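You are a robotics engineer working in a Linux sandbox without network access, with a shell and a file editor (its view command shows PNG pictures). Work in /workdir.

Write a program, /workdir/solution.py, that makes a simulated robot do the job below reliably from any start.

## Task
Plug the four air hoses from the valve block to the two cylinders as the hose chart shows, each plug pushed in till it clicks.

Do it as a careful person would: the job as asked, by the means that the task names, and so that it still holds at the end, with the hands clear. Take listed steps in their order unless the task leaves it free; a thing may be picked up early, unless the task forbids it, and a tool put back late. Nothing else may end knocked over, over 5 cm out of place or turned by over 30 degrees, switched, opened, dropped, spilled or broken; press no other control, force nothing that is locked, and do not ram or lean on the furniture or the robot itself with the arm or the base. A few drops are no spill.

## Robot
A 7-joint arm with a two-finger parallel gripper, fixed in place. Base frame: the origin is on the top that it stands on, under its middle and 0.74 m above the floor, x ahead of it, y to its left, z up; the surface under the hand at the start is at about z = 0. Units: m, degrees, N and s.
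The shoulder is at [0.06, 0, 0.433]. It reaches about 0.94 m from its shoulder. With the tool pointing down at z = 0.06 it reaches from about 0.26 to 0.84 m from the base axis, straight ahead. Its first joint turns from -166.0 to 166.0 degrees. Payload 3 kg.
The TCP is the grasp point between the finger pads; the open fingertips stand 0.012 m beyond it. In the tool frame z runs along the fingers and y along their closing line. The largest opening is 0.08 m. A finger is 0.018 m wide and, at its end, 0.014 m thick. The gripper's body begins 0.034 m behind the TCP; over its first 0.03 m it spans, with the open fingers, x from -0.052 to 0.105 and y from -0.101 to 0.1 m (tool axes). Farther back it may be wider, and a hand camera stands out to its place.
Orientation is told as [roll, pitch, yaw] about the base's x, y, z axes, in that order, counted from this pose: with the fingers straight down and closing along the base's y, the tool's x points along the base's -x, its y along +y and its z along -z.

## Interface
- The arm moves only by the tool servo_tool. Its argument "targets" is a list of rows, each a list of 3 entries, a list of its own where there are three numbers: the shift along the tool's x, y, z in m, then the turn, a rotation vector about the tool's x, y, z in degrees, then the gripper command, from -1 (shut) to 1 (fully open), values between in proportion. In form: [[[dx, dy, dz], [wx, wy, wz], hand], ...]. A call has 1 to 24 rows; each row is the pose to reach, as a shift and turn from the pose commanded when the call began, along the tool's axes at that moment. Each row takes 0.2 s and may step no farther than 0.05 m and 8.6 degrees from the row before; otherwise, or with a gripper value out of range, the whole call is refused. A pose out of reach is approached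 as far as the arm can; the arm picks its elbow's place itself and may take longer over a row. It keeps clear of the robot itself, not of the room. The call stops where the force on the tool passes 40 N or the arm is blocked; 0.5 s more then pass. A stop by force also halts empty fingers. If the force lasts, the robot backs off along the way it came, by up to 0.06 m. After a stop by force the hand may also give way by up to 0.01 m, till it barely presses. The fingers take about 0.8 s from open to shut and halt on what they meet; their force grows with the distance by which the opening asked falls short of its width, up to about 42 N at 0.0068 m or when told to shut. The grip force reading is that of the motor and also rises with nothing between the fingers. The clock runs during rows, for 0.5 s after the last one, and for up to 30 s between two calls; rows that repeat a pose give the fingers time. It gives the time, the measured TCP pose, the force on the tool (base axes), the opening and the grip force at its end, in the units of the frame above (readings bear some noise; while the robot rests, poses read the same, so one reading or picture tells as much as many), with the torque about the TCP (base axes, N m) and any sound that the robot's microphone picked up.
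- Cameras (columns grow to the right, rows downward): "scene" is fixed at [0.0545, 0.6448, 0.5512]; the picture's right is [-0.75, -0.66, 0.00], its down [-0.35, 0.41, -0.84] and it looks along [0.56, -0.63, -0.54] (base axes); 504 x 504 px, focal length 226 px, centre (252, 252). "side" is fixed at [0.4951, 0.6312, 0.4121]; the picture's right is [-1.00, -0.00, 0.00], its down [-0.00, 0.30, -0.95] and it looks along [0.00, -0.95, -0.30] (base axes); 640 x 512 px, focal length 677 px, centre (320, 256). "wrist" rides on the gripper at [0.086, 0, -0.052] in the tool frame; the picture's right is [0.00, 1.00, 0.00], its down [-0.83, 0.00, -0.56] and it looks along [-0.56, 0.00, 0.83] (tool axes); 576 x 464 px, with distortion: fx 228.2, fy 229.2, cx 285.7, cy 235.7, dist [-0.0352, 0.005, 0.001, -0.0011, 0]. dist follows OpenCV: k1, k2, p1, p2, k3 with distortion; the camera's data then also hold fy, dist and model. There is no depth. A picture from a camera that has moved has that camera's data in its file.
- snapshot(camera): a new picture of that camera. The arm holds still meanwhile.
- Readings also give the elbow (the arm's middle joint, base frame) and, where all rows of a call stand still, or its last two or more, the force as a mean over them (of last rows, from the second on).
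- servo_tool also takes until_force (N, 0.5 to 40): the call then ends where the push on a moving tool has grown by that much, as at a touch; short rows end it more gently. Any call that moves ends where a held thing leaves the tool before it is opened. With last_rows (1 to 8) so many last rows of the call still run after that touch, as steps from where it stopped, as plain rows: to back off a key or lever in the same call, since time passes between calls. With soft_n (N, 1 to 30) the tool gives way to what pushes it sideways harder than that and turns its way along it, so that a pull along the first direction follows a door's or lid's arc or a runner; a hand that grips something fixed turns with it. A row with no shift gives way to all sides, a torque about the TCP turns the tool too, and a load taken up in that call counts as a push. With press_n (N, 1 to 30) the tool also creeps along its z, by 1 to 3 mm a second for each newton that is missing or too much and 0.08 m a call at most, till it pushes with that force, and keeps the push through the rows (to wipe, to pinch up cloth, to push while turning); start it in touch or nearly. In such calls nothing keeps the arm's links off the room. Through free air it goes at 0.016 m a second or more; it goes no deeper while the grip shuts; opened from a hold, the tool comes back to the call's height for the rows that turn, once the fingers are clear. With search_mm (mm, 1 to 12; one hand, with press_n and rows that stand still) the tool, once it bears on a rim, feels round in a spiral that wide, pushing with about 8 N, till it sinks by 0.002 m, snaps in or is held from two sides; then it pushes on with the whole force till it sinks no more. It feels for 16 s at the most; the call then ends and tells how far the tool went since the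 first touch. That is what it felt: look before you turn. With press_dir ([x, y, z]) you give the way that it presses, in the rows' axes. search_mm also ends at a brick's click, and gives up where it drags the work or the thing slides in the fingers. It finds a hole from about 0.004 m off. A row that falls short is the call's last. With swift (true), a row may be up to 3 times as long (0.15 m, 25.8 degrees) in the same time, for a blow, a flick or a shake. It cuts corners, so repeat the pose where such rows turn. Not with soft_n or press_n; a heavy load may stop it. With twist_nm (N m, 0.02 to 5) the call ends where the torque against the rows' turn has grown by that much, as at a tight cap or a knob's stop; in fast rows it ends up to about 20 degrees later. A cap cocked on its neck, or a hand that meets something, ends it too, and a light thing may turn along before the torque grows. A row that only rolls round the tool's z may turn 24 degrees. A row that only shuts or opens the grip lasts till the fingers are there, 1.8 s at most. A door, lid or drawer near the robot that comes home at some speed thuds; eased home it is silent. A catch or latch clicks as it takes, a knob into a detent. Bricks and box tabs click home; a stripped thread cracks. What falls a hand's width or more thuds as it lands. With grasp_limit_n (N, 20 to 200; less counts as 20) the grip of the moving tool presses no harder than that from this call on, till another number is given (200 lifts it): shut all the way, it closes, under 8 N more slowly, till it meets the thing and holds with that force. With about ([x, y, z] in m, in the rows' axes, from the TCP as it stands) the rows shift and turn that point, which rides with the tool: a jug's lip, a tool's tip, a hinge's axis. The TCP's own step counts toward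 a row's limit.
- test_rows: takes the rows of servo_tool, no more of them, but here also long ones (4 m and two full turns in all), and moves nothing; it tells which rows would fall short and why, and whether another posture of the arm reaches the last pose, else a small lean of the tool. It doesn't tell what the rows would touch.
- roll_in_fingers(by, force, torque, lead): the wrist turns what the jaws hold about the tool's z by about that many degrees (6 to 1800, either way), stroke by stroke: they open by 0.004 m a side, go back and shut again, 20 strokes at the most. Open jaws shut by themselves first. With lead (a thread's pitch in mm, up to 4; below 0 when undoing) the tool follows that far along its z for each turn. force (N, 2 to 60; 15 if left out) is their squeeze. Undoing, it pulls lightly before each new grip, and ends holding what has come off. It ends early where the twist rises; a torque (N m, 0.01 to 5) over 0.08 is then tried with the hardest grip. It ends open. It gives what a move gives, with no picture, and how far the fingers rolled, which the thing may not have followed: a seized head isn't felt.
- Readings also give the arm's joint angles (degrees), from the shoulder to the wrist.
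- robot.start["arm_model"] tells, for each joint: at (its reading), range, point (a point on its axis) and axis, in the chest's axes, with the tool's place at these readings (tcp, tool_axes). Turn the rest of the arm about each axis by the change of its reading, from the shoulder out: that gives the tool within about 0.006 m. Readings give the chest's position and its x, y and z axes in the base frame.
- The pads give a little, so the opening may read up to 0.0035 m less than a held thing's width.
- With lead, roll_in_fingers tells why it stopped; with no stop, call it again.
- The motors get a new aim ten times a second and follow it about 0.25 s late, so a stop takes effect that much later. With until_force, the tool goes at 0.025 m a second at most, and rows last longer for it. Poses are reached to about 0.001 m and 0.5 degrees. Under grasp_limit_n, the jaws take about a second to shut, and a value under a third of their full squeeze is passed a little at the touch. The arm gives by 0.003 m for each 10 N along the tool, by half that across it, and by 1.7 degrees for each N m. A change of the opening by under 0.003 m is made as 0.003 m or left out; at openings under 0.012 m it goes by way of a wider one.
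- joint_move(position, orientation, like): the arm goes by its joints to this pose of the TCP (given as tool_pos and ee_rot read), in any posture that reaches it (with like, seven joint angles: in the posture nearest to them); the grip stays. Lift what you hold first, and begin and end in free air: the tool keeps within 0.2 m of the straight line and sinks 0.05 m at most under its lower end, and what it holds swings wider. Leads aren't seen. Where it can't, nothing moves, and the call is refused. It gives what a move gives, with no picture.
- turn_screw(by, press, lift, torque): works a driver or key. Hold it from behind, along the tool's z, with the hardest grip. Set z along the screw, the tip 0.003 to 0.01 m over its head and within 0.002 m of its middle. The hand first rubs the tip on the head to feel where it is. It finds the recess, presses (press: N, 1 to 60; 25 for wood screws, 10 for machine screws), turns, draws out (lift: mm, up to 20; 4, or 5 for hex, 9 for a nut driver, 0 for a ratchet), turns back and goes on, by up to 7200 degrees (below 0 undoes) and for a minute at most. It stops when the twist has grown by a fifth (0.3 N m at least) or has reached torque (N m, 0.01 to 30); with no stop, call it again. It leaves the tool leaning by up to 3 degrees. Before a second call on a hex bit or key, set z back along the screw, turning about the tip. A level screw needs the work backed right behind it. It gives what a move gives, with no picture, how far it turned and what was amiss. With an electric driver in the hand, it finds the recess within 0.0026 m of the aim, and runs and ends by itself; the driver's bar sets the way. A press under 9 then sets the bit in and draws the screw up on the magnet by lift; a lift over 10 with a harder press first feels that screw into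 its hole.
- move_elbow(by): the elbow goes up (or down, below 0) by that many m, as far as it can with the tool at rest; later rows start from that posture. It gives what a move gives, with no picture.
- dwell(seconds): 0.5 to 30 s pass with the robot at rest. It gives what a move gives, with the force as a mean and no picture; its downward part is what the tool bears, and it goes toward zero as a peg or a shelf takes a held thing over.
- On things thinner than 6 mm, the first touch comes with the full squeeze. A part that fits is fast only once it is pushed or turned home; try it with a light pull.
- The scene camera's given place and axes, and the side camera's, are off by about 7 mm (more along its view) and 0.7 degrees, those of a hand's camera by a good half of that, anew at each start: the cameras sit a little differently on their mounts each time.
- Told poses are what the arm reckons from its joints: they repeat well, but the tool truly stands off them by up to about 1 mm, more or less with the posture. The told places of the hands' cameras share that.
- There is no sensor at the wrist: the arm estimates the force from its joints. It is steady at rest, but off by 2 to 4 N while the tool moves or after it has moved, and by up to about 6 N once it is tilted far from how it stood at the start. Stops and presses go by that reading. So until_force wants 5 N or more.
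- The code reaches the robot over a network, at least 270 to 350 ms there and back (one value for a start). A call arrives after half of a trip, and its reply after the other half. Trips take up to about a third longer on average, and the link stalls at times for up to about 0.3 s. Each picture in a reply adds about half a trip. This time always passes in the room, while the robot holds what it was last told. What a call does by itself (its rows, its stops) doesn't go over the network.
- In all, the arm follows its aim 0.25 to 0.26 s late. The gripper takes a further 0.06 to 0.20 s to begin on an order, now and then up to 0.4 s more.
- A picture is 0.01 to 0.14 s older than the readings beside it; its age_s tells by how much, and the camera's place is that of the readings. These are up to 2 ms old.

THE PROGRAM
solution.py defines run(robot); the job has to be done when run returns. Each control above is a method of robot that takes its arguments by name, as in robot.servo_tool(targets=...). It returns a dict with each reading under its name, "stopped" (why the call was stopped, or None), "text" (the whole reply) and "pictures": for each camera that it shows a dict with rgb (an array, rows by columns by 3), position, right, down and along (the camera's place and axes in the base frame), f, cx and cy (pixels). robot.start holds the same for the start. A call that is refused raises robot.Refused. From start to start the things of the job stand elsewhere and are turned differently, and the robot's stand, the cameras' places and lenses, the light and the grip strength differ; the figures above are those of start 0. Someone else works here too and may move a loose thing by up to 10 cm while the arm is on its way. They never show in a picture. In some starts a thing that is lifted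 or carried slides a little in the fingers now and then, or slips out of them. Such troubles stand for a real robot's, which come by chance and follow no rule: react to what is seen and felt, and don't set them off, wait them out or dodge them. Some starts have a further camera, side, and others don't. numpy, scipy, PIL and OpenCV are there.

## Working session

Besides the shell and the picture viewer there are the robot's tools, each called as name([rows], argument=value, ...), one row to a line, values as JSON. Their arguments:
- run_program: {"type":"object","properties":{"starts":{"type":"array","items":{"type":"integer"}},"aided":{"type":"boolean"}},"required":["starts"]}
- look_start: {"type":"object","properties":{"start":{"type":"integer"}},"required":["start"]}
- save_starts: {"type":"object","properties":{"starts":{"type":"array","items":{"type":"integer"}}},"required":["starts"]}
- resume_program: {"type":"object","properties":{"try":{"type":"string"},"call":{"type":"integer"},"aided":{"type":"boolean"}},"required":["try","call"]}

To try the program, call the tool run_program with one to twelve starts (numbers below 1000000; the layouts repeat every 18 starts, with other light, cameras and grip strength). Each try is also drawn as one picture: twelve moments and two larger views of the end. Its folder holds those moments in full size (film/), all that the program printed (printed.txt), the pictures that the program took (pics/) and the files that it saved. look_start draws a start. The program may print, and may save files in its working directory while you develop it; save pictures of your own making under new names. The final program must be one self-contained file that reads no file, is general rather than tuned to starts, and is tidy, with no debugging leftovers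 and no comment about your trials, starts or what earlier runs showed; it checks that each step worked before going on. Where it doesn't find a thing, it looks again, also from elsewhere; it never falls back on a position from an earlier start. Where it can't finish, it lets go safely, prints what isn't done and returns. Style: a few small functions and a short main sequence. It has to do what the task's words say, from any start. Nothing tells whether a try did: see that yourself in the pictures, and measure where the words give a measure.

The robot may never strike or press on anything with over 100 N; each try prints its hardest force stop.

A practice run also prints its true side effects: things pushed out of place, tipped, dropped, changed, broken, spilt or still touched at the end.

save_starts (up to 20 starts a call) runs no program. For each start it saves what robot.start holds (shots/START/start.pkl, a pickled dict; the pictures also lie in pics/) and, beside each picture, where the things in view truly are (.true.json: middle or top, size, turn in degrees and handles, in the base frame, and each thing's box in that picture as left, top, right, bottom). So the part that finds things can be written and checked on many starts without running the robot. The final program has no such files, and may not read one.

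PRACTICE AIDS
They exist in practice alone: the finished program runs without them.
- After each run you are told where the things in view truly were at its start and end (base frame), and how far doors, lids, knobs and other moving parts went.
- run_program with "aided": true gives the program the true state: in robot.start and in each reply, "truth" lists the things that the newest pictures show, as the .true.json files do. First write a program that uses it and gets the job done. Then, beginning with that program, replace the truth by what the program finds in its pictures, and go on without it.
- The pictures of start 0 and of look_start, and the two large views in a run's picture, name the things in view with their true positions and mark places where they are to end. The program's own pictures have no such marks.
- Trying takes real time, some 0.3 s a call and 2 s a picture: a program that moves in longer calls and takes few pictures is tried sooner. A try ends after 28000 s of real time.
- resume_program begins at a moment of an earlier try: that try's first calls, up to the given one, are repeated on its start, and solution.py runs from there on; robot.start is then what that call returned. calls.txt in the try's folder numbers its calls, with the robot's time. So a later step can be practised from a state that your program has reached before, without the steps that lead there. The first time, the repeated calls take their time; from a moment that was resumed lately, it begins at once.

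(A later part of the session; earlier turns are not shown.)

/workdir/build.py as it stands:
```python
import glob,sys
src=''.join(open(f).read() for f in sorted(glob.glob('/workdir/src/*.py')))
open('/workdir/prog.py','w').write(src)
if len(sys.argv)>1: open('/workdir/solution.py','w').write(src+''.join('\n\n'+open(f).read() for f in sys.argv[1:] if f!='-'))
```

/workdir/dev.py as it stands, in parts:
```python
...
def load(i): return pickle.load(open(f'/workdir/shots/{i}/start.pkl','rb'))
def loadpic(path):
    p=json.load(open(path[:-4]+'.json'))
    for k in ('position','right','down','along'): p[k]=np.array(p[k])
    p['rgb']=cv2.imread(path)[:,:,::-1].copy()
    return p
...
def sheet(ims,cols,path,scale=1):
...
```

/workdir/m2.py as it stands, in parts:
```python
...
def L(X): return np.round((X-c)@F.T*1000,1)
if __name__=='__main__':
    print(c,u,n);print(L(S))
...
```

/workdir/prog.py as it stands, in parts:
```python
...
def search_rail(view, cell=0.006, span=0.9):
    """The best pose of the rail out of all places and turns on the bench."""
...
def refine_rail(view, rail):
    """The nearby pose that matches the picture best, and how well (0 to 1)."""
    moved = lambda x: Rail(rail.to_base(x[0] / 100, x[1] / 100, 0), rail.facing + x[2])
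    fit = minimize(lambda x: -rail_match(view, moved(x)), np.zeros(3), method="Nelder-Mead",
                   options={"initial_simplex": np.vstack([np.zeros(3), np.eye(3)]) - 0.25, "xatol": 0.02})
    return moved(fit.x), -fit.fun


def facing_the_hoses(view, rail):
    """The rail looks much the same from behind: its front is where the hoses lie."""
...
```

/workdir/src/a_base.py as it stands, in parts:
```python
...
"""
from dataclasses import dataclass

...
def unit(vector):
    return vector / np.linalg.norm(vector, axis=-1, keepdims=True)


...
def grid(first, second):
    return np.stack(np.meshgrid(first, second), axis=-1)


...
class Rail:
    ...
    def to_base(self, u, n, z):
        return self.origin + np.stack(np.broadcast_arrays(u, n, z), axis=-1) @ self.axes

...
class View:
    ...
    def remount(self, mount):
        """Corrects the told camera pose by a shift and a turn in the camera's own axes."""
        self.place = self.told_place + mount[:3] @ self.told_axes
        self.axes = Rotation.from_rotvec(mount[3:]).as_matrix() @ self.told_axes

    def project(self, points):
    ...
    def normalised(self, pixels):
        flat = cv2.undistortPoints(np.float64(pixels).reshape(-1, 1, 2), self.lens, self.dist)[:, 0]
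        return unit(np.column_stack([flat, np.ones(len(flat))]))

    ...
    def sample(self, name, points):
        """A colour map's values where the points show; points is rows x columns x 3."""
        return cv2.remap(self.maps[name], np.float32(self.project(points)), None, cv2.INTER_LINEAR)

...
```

```bash
cd /workdir && cat > sv.py <<'E'
from dev import *
import prog, re
RUNS={int(d.split('start')[1]):d for d in glob.glob('runs/008_*')+glob.glob('runs/009_*')}
def pics(s): return [loadpic(f) for f in sorted(glob.glob(RUNS[s]+'/pics/*wrist.png'))]
def truth(s):
    T={}
    for f in glob.glob(f'shots/{s}/pics/*.true.json'):
        j=json.load(open(f))
        for t in (j if isinstance(j,list) else j.get('things',j)): T[(t['name'],tuple(t.get('centre',t.get('top',()))))]=t
    return list(T.values())
E
python3 -c "
from sv import *
ps=pics(3)
sheet([p['rgb'] for p in ps],4,'v/a.png',0.85)
for t in truth(3): print({k:v for k,v in t.items() if k!='corners'})
"; cat runs/008_start3/printed.txt
```

```text
{'name': 'blue air hose', 'centre': [0.617, -0.185, 0.003], 'top_z': 0.008, 'box': [244, 260, 276, 314]}
{'name': 'blue hose plug', 'centre': [0.785, -0.334, 0.008], 'size': [0.016, 0.018, 0.05], 'yaw': -46.0, 'tilt': 90, 'foot_top_z': [0.0, 0.016]}
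{'name': 'blue hose plug', 'centre': [0.45, -0.036, 0.008], 'size': [0.016, 0.018, 0.05], 'yaw': -46.0, 'tilt': 90, 'foot_top_z': [0.0, 0.016], 'box': [274, 314, 282, 326]}
{'name': 'red air hose', 'centre': [0.467, -0.168, 0.005], 'top_z': 0.009, 'box': [252, 278, 323, 332]}
{'name': 'red hose plug', 'centre': [0.673, -0.191, 0.008], 'size': [0.016, 0.018, 0.05], 'yaw': -166.0, 'tilt': 89, 'foot_top_z': [0.0, 0.017], 'box': [241, 275, 252, 280]}
{'name': 'red hose plug', 'centre': [0.292, -0.04, 0.008], 'size': [0.016, 0.018, 0.05], 'yaw': -93.0, 'tilt': 90, 'foot_top_z': [0.0, 0.016], 'box': [322, 332, 332, 346]}
{'name': 'green air hose', 'centre': [0.368, -0.243, 0.003], 'top_z': 0.008, 'box': [300, 268, 355, 334]}
{'name': 'green hose plug', 'centre': [0.527, -0.4, 0.008], 'size': [0.016, 0.018, 0.05], 'yaw': -48.0, 'tilt': 90, 'foot_top_z': [0.0, 0.016]}
{'name': 'green hose plug', 'centre': [0.209, -0.085, 0.008], 'size': [0.016, 0.018, 0.05], 'yaw': -47.0, 'tilt': 90, 'foot_top_z': [0.0, 0.016], 'box': [354, 334, 366, 348]}
{'name': 'yellow air hose', 'centre': [0.504, -0.247, 0.004], 'top_z': 0.008, 'box': [274, 260, 321, 313]}
{'name': 'yellow hose plug', 'centre': [0.659, -0.406, 0.008], 'size': [0.016, 0.018, 0.05], 'yaw': -81.0, 'tilt': 90, 'foot_top_z': [0.0, 0.016]}
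{'name': 'yellow hose plug', 'centre': [0.319, -0.13, 0.008], 'size': [0.016, 0.018, 0.05], 'yaw': 157.0, 'tilt': 89, 'foot_top_z': [0.0, 0.016], 'box': [320, 312, 334, 323]}
Rail(origin=array([ 0.38250118, -0.32275211,  0.        ]), facing=np.float64(44.513482656954565)) 0.9575226902961731
Rail(origin=array([ 0.3790199, -0.3270748,  0.       ]), facing=np.float64(45.850968864524944)) 0.9960158467292786
```

View /workdir/v/a.png

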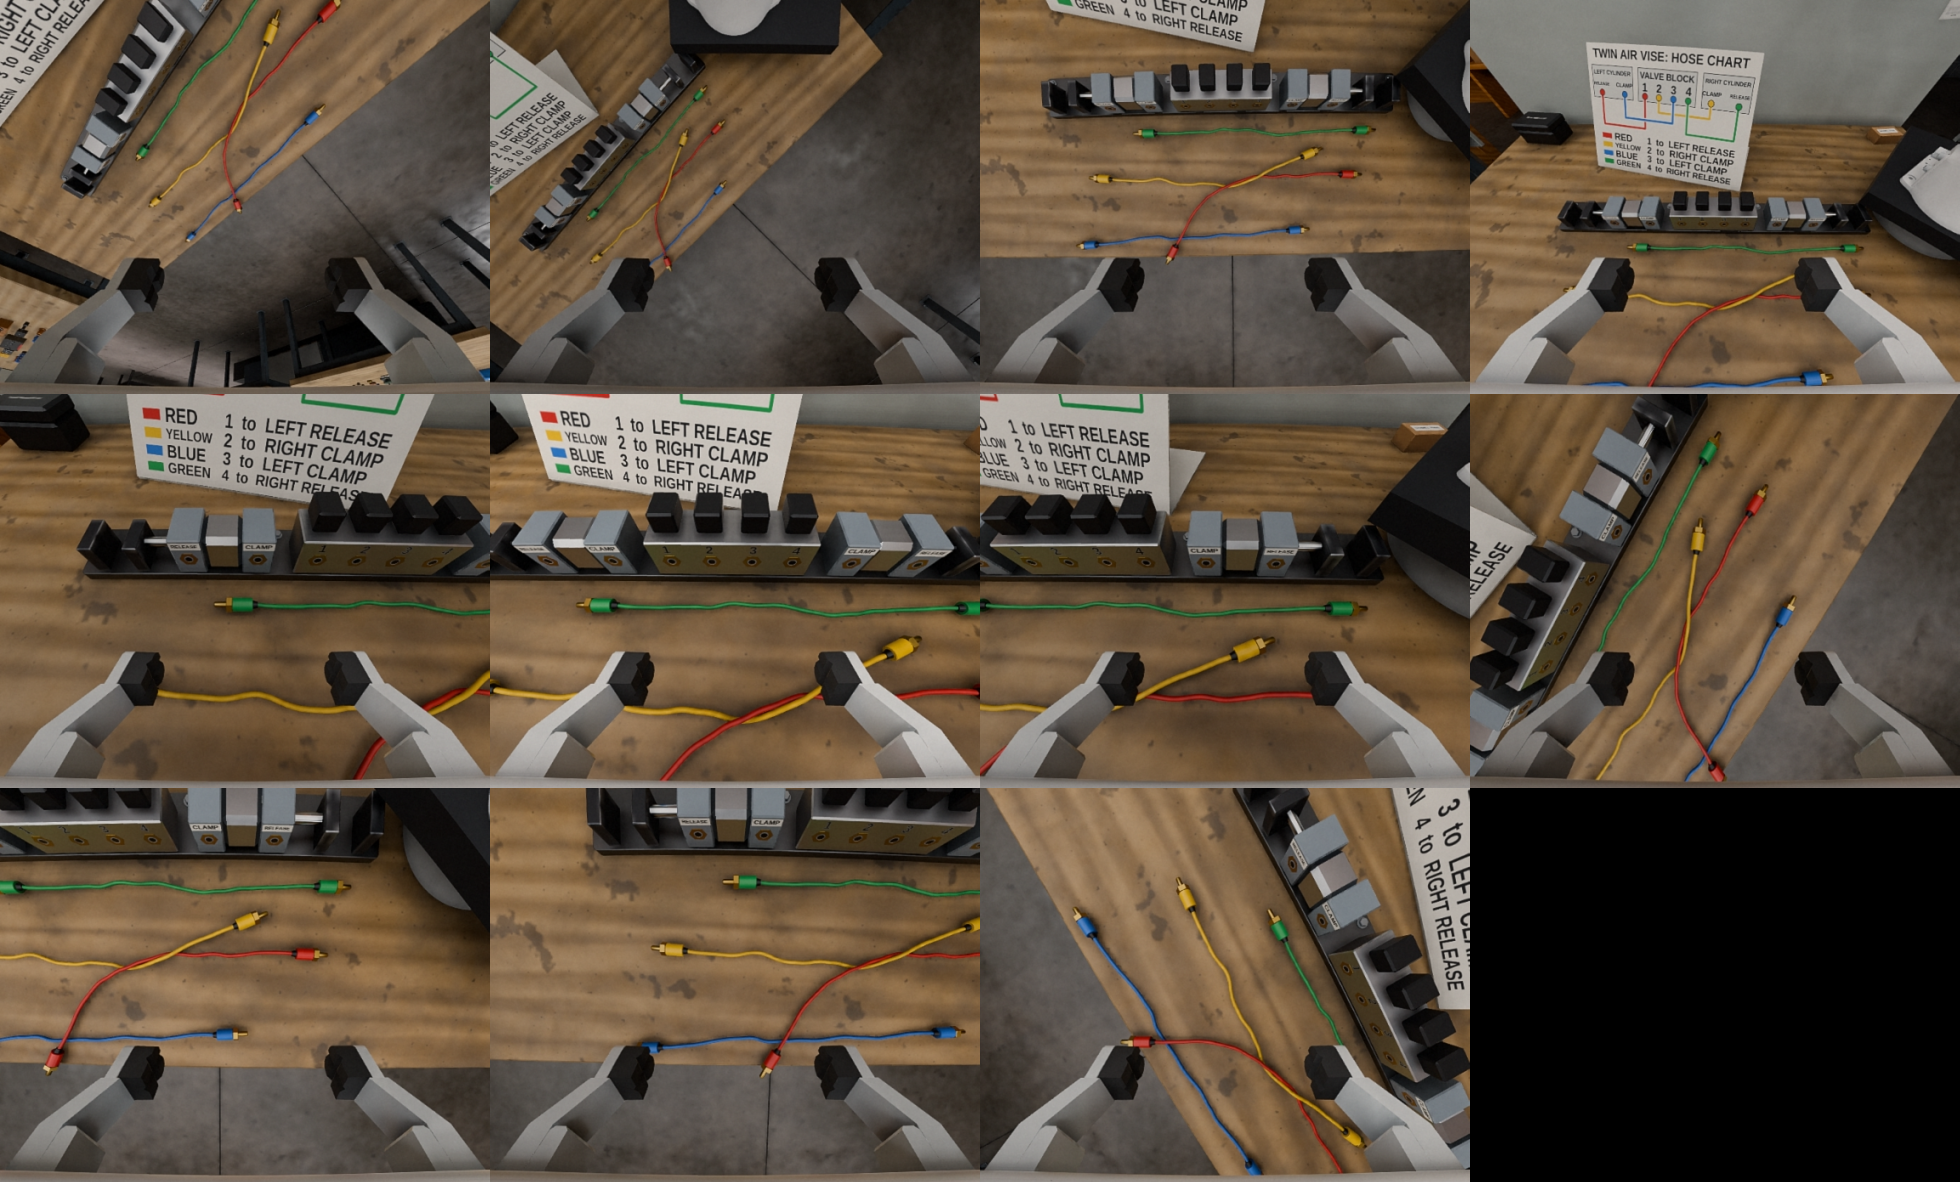

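```bash
cd /workdir && cat > src/d_calib.py <<'E'


# ---------------------------------------------------------------- camera mount, sockets and chart

def calibrate(views):
    """The correction of the camera's mount that makes the rays to the same specks meet."""
    sift, matcher, pairs = cv2.SIFT_create(contrastThreshold=0.015), cv2.BFMatcher(), []
    found = [sift.detectAndCompute(cv2.cvtColor(view.rgb, cv2.COLOR_RGB2GRAY),
                                   cv2.erode(view.free, np.ones((15, 15)))) for view in views]
    for i, j in combinations([k for k, (points, _) in enumerate(found) if len(points) > 10], 2):
        good = [a for a, b in matcher.knnMatch(found[i][1], found[j][1], k=2) if a.distance < 0.75 * b.distance]
        if len(good) > 3:
            pairs.append((views[i], views[i].normalised([found[i][0][m.queryIdx].pt for m in good]),
                          views[j], views[j].normalised([found[j][0][m.trainIdx].pt for m in good])))

    def misses(mount):
        for view in views:
            view.remount(mount)
        parts = [mount / 0.01]
        for first, a, second, b in pairs:
            a, b, base = a @ first.axes, b @ second.axes, unit(second.place - first.place)
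            spread = np.sqrt(2 - (a @ base) ** 2 - (b @ base) ** 2)
            parts.append(first.lens[0, 0] * (np.cross(a, b) @ base) / spread)
        return np.concatenate(parts)

    mount = np.zeros(6)
    for pixels in (3, 1, 0.5):
        mount = least_squares(misses, mount, loss="cauchy", f_scale=pixels, x_scale=0.01).x
    misses(mount)
    return mount
E
sed -i 's/^from dataclasses import dataclass/from dataclasses import dataclass\nfrom itertools import combinations/' src/a_base.py
python3 build.py; cat > t2.py <<'E'
from sv import *
import time,pickle
out={}
for s in sorted(RUNS):
    V=[view(p) for p in pics(s)]
    t=time.time();m=prog.calibrate(V[1:]);t=time.time()-t
    m2=prog.calibrate([V[k] for k in (1,2,3,4,5,6)])
    m3=prog.calibrate([V[k] for k in (1,2,3,4,6,8,9)])
    for v in V: v.remount(m)
    r,sc=prog.refine_rail(V[2],prog.facing_the_hoses(V[2],prog.search_rail(V[2])))
    out[s]=(m,r.origin,r.facing%360)
    f=lambda m:'%s %s'%(np.round(m[:3]*1000,1),np.round(np.degrees(m[3:]),2))
    print(s,'%.1fs'%t,f(m),'|',f(m2-m),'|',f(m3-m))
pickle.dump(out,open('cal.pkl','wb'))
E
python3 t2.py
```

```text
1 2.5s [ 1.3  0.7 -2.5] [ 0.   -0.38 -0.57] | [-1.8  1.   0.1] [ 0.02 -0.12 -0.01] | [-1.8  0.6  0.1] [ 0.05 -0.11 -0.01]
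2 2.0s [-0.8 -0.5  6.2] [ 0.53  0.17 -0.57] | [ 0.4  0.5 -0.3] [ 0.03 -0.03 -0.05] | [-0.   0.5  0.1] [ 0.01 -0.04 -0.02]
3 1.8s [0.8 3.5 9.2] [ 0.33  0.26 -0.37] | [-0.1  0.8 -0.2] [-0.   -0.05 -0.1 ] | [-0.4  0.   0. ] [-0.01 -0.02  0.01]
4 2.0s [ 3.5 -2.6  0.5] [-0.13  0.48  0.25] | [ 0.5  0.5 -0.3] [ 0.01 -0.03 -0.04] | [ 0.5  0.7 -0.1] [-0.05 -0.02 -0.01]
5 2.0s [-0.9 -0.5 -3.9] [-0.1   0.23 -0.02] | [0.3 0.3 0. ] [ 0.01  0.01 -0.02] | [ 0.2  0.1 -0.1] [ 0.01 -0.01 -0.01]
6 1.7s [ 4.3 -3.   1.5] [ 0.37 -0.04 -0.03] | [-1.4  0.1  0.3] [ 0.06 -0.06 -0.03] | [-0.9 -0.1  0.1] [ 0.03 -0.03  0.02]
7 2.3s [ 1.2  0.7 -0.2] [-0.34  0.05  0.08] | [0.1 0.6 0.1] [-0.04 -0.03 -0.04] | [0.1 0.3 0. ] [-0.04 -0.01  0.01]
8 2.1s [ -1.    2.6 -14. ] [ 0.52  0.09 -0.18] | [-1.   0.2  0.3] [-0.02 -0.05  0.  ] | [-0.6 -0.   0.3] [-0.02 -0.02  0.01]
9 2.3s [ 2.4  2.9 -8.8] [-0.21 -0.32 -0.34] | [ 0.4  0.9 -0. ] [-0.03 -0.04 -0.05] | [0.6 0.8 0.1] [-0.05 -0.02 -0.03]
10 2.0s [-3.4  4.3  0.6] [-0.2  -0.14 -0.23] | [-1.   0.9  0.6] [-0.04 -0.07  0.02] | [-0.5  0.5  0.2] [-0.02 -0.03  0.02]
11 2.0s [ 2.  -1.  -2.3] [0.3  0.16 0.03] | [ 0.8  0.2 -0.3] [ 0.01  0.   -0.05] | [0.4 0.1 0.1] [ 0.02  0.01 -0.01]
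12 2.5s [-2.2 -1.2  3. ] [-0.13  0.23  0.17] | [-0.6  0.1  0.2] [-0.01 -0.03 -0.02] | [-0.2 -0.2 -0. ] [ 0.01 -0.   -0.  ]/workdir/prog.py:309: RuntimeWarning: invalid value encountered in sqrt
  spread = np.sqrt(2 - (a @ base) ** 2 - (b @ base) ** 2)
Traceback (most recent call last):
  File "/workdir/t2.py", line 8, in <module>
    m3=prog.calibrate([V[k] for k in (1,2,3,4,6,8,9)])
  File "/workdir/prog.py", line 315, in calibrate
    mount = least_squares(misses, mount, loss="cauchy", f_scale=pixels, x_scale=0.01).x
            ~~~~~~~~~~~~~^^^^^^^^^^^^^^^^^^^^^^^^^^^^^^^^^^^^^^^^^^^^^^^^^^^^^^^^^^^^
ValueError: array must not contain infs or NaNs
```

```bash
cd /workdir && python3 - <<'E'
s=open('src/d_calib.py').read()
s=s.replace("spread = np.sqrt(2 - (a @ base) ** 2 - (b @ base) ** 2)","spread = np.linalg.norm(np.cross([a, b], base), axis=(0, 2)) + 1e-6")
open('src/d_calib.py','w').write(s)
E
python3 build.py; python3 t2.py | tail -6
cat > t3.py <<'E'
from sv import *
import pickle
cal=pickle.load(open('cal.pkl','rb'))
def views(s): return [view(p,mount=cal[s][0]) for p in pics(s)]
def rail(s): return prog.Rail(cal[s][1],cal[s][2])
def rgbat(v,P): return cv2.remap(v.rgb*v.free[...,None],np.float32(v.project(P)),None,cv2.INTER_CUBIC)
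if __name__=='__main__':
    ims=[]
    for s in sorted(RUNS):
        V=views(s);r=rail(s)
        g=prog.grid(np.arange(-0.42,0.42,0.0013),np.arange(-0.08,0.36,0.0013))
        P=r.to_base(g[...,0],g[...,1],0.006)
        im=rgbat(V[2],P)
        for k in (1,):
            b=rgbat(V[k],P);m=V[2].sample('seen',P)<0.99;im[m]=b[m]
        rr=np.linalg.norm(P[...,:2],axis=-1)
        for R in (0.26,0.3,0.8,0.84): im[abs(rr-R)<0.0006]=255
        for n in (0.11,0.145): im[abs(g[...,1]-n)<0.0006]//=2
        cv2.putText(im,str(s),(5,25),0,0.8,(255,255,255),2)
        ims.append(im)
    sheet(ims[:9],3,'v/a.png');sheet(ims[9:],3,'v/b.png')
E
python3 t3.py
```

```text
13 1.7s [ 0.   2.7 -0.9] [ 0.08 -0.23 -0.42] | [-0.4 -0.5  0.1] [ 0.03 -0.03 -0.03] | [-0.3 -0.5  0. ] [ 0.03 -0.02 -0.02]
14 2.4s [3.9 1.4 3.1] [ 0.02 -0.19  0.06] | [ 0.4  0.1 -0.3] [-0.03  0.    0.02] | [0.4 0.3 0.1] [-0.06  0.    0.01]
15 2.4s [ 0.1 -2.3  6. ] [ 0.57  0.22 -0.08] | [-0.4  0.5  0.5] [-0.04 -0.02  0.  ] | [-0.3  0.4  0.1] [-0.02 -0.01 -0.  ]
16 2.3s [-2.3 -0.3  0. ] [ 0.3  -0.07 -0.17] | [ 0.7  0.1 -0.4] [-0.    0.04  0.04] | [0.4 0.3 0.1] [-0.03  0.02  0.01]
17 2.1s [0.6 0.3 4.5] [-0.21  0.39  0.13] | [0.7 0.4 0.4] [-0.06  0.03 -0.02] | [ 0.4  0.3 -0.1] [-0.02 -0.   -0.01]
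19 2.3s [-5.7 -6.5 -2. ] [ 0.01 -0.27  0.22] | [-0.5 -0.1 -0.1] [ 0.03 -0.03 -0.  ] | [-0.1  0.   0. ] [-0.  0.  0.]
```

View /workdir/v/a.png

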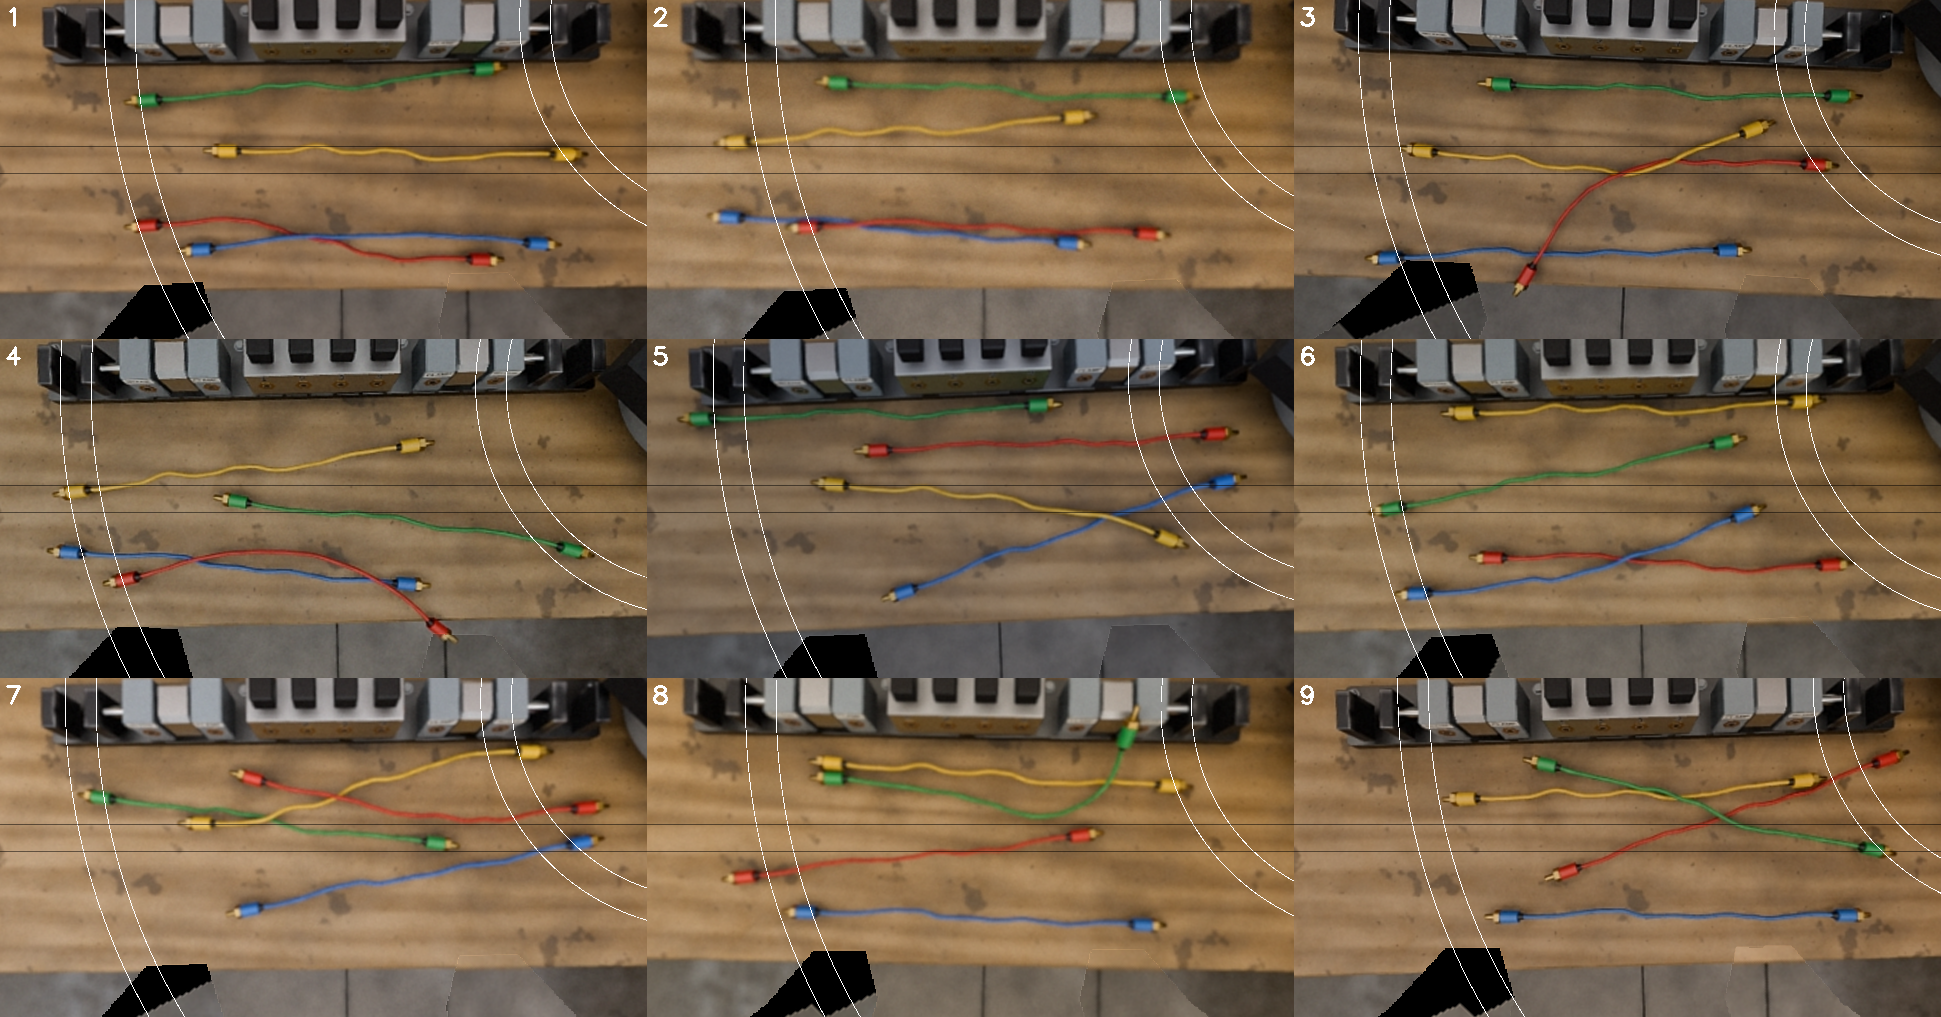

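View /workdir/v/b.png

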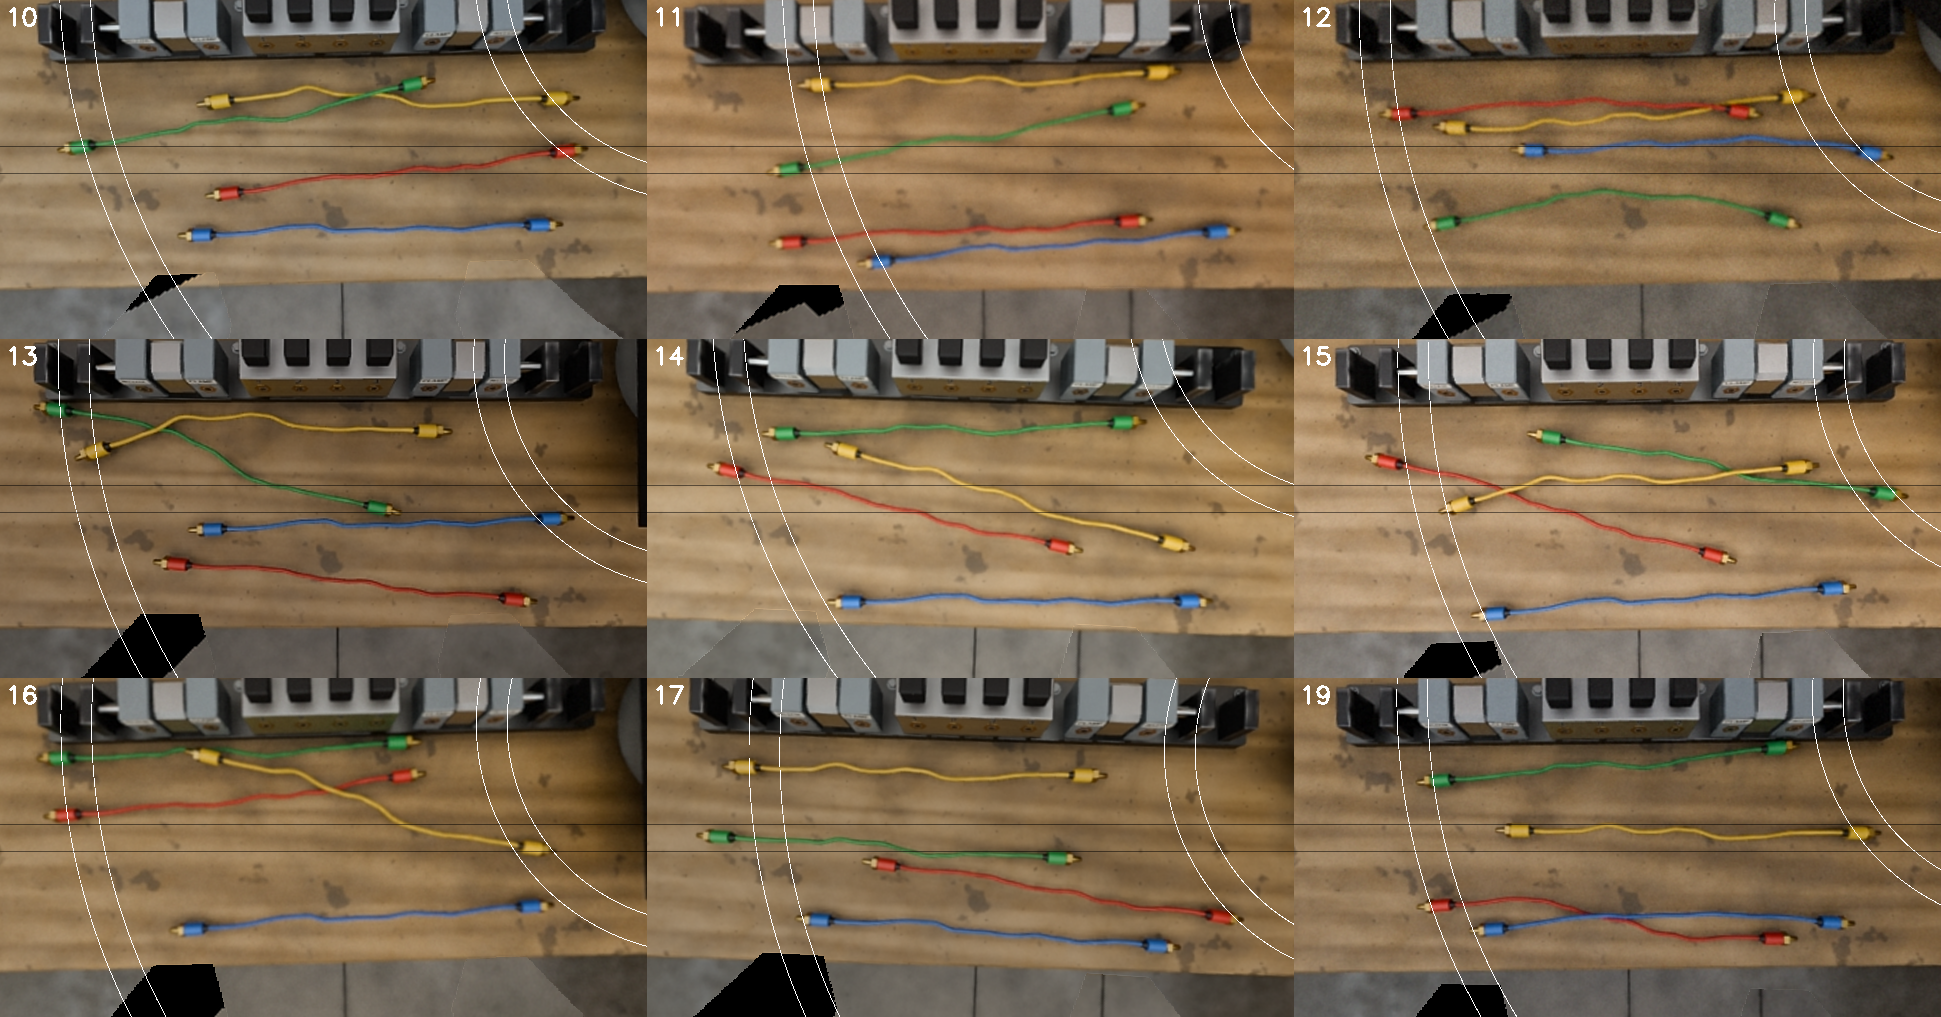

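```bash
cd /workdir && ls runs/005_start0/pics | tr '\n' ' '; cat runs/005_start0/solution.py; python3 -c "
from dev import *
fs=sorted(glob.glob('runs/005_start0/pics/*.png'))
sheet([loadpic(f)['rgb'] for f in fs[-9:]],3,'v/a.png',1)
print(fs[-9:])
print(load(0)['arm_model'])
"
```

```text
000_scene.json 000_scene.png 000_side.json 000_side.png 000_wrist.json 000_wrist.png 003_wrist.json 003_wrist.png 005_side.json 005_side.png 007_wrist.json 007_wrist.png 012_wrist.json 012_wrist.png 013_side.json 013_side.png 016_wrist.json 016_wrist.png 017_side.json 017_side.png 021_wrist.json 021_wrist.png 022_side.json 022_side.png 038_wrist.json 038_wrist.png 039_side.json 039_side.png 044_wrist.json 044_wrist.png 045_side.json 045_side.png 048_wrist.json 048_wrist.png 052_wrist.json 052_wrist.png 054_side.json 054_side.png 056_wrist.json 056_wrist.png 057_side.json 057_side.png 061_wrist.json 061_wrist.png 062_side.json 062_side.png 078_wrist.json 078_wrist.png 079_side.json 079_side.png 084_wrist.json 084_wrist.png 085_side.json 085_side.png import sys;sys.path.insert(0,'/workdir')
from exp import *
def run(robot):
    a=A(robot,[0.38947,-0.31789,0],45)
    a.go(a.W(0,0.2,0.34),180,0);a.go(a.W(0,0.2,0.3),225,30);a.snap()
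    for k,u in ((0,0.066),(-1,0.2075)):
        c,d=a.plugs('green')[k]
        a.pick(c,d)
        a.go(a.W(u,0.10,0.10),225,20,step=0.02)
        a.go(a.W(u,0.042,0.048),step=0.02);a.snap();a.plugs('green')
        for n in np.arange(0.038,0.012,-0.002):
            r=a.go(a.W(u,n,0.048),hold=2)
            if abs(a.n@r['wrist_force'])>28 or r['stopped']: break
        a.snap();a.plugs('green')
        a.grip(0.028)
        a.go(a.p()+0.08*Z,step=0.02);a.go(a.W(0,0.2,0.3),225,30);a.snap();a.plugs('green')
['runs/005_start0/pics/054_side.png', 'runs/005_start0/pics/056_wrist.png', 'runs/005_start0/pics/057_side.png', 'runs/005_start0/pics/061_wrist.png', 'runs/005_start0/pics/062_side.png', 'runs/005_start0/pics/078_wrist.png', 'runs/005_start0/pics/079_side.png', 'runs/005_start0/pics/084_wrist.png', 'runs/005_start0/pics/085_side.png']
{'at': [-61.64, 0.5, -0.05, 131.87, -0.01, 47.64, -61.71], 'range': [[-164.0, 164.0], [-99.0, 99.0], [-164.0, 164.0], [6.0, 174.0], [-164.0, 164.0], [-33.0, 179.0], [-209.0, 119.0]], 'point': [[0.06, 0.0, 0.0], [0.06, 0.0, 0.0], [0.0613, -0.0024, 0.316], [0.1004, -0.075, 0.3153], [0.2613, -0.3738, 0.1175], [0.2613, -0.3738, 0.1175], [0.3031, -0.4512, 0.0105]], 'axis': [[0.0, 0.0, 1.0], [0.88, 0.475, 0.0], [0.0041, -0.0076, 1.0], [0.8804, 0.4742, 0.0], [0.3504, -0.6505, -0.6739], [0.8804, 0.4743, -0.0001], [-0.0002, 0.0001, -1.0]], 'slides': [False, False, False, False, False, False, False], 'tcp': [0.303, -0.4512, -0.0895], 'tool_axes': [[-1.0, -0.0004, 0.0002], [-0.0004, 1.0, 0.0001], [-0.0002, 0.0001, -1.0]]}
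```

View /workdir/v/a.png

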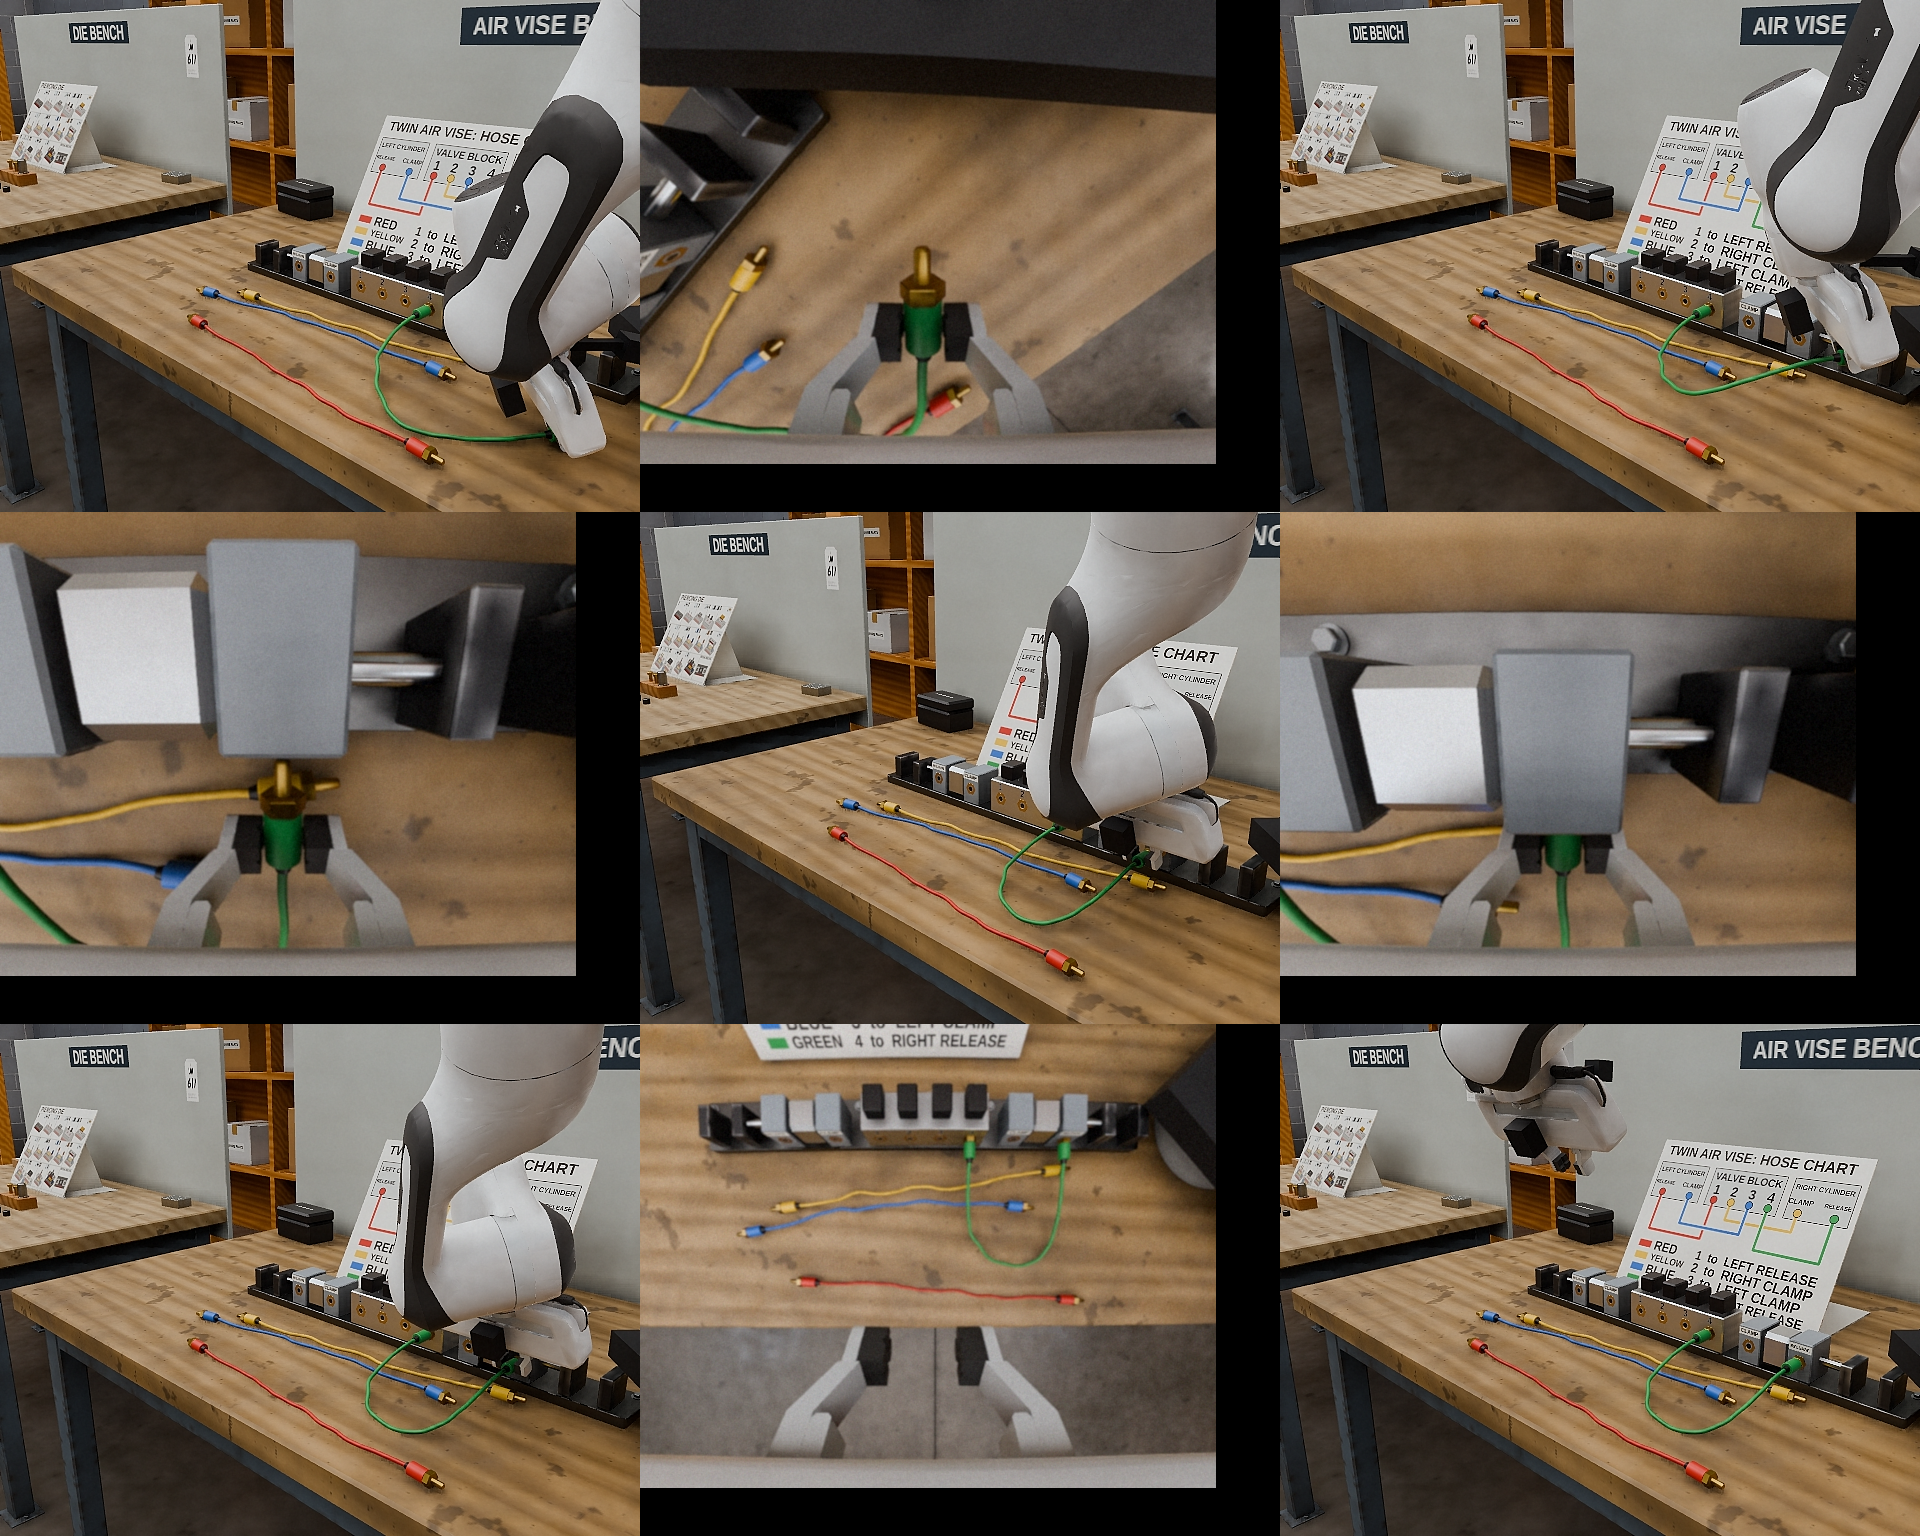

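```bash
cd /workdir && cat > t4.py <<'E'
from t3 import *
ims=[]
for s in (1,3,5,8,10,12,13,16):
    V=views(s);r=rail(s)
    g=prog.grid(np.arange(-0.24,0.24,0.0005),np.arange(0.07,0.015,-0.0005))
    P=r.to_base(g[...,0],0,g[...,1])
    for k in (4,5,6): ims.append(rgbat(V[k],P))
sheet([np.vstack(ims[:12]),np.vstack(ims[12:])],2,'v/a.png')
E
python3 t4.py
```

```text
(no output)
```

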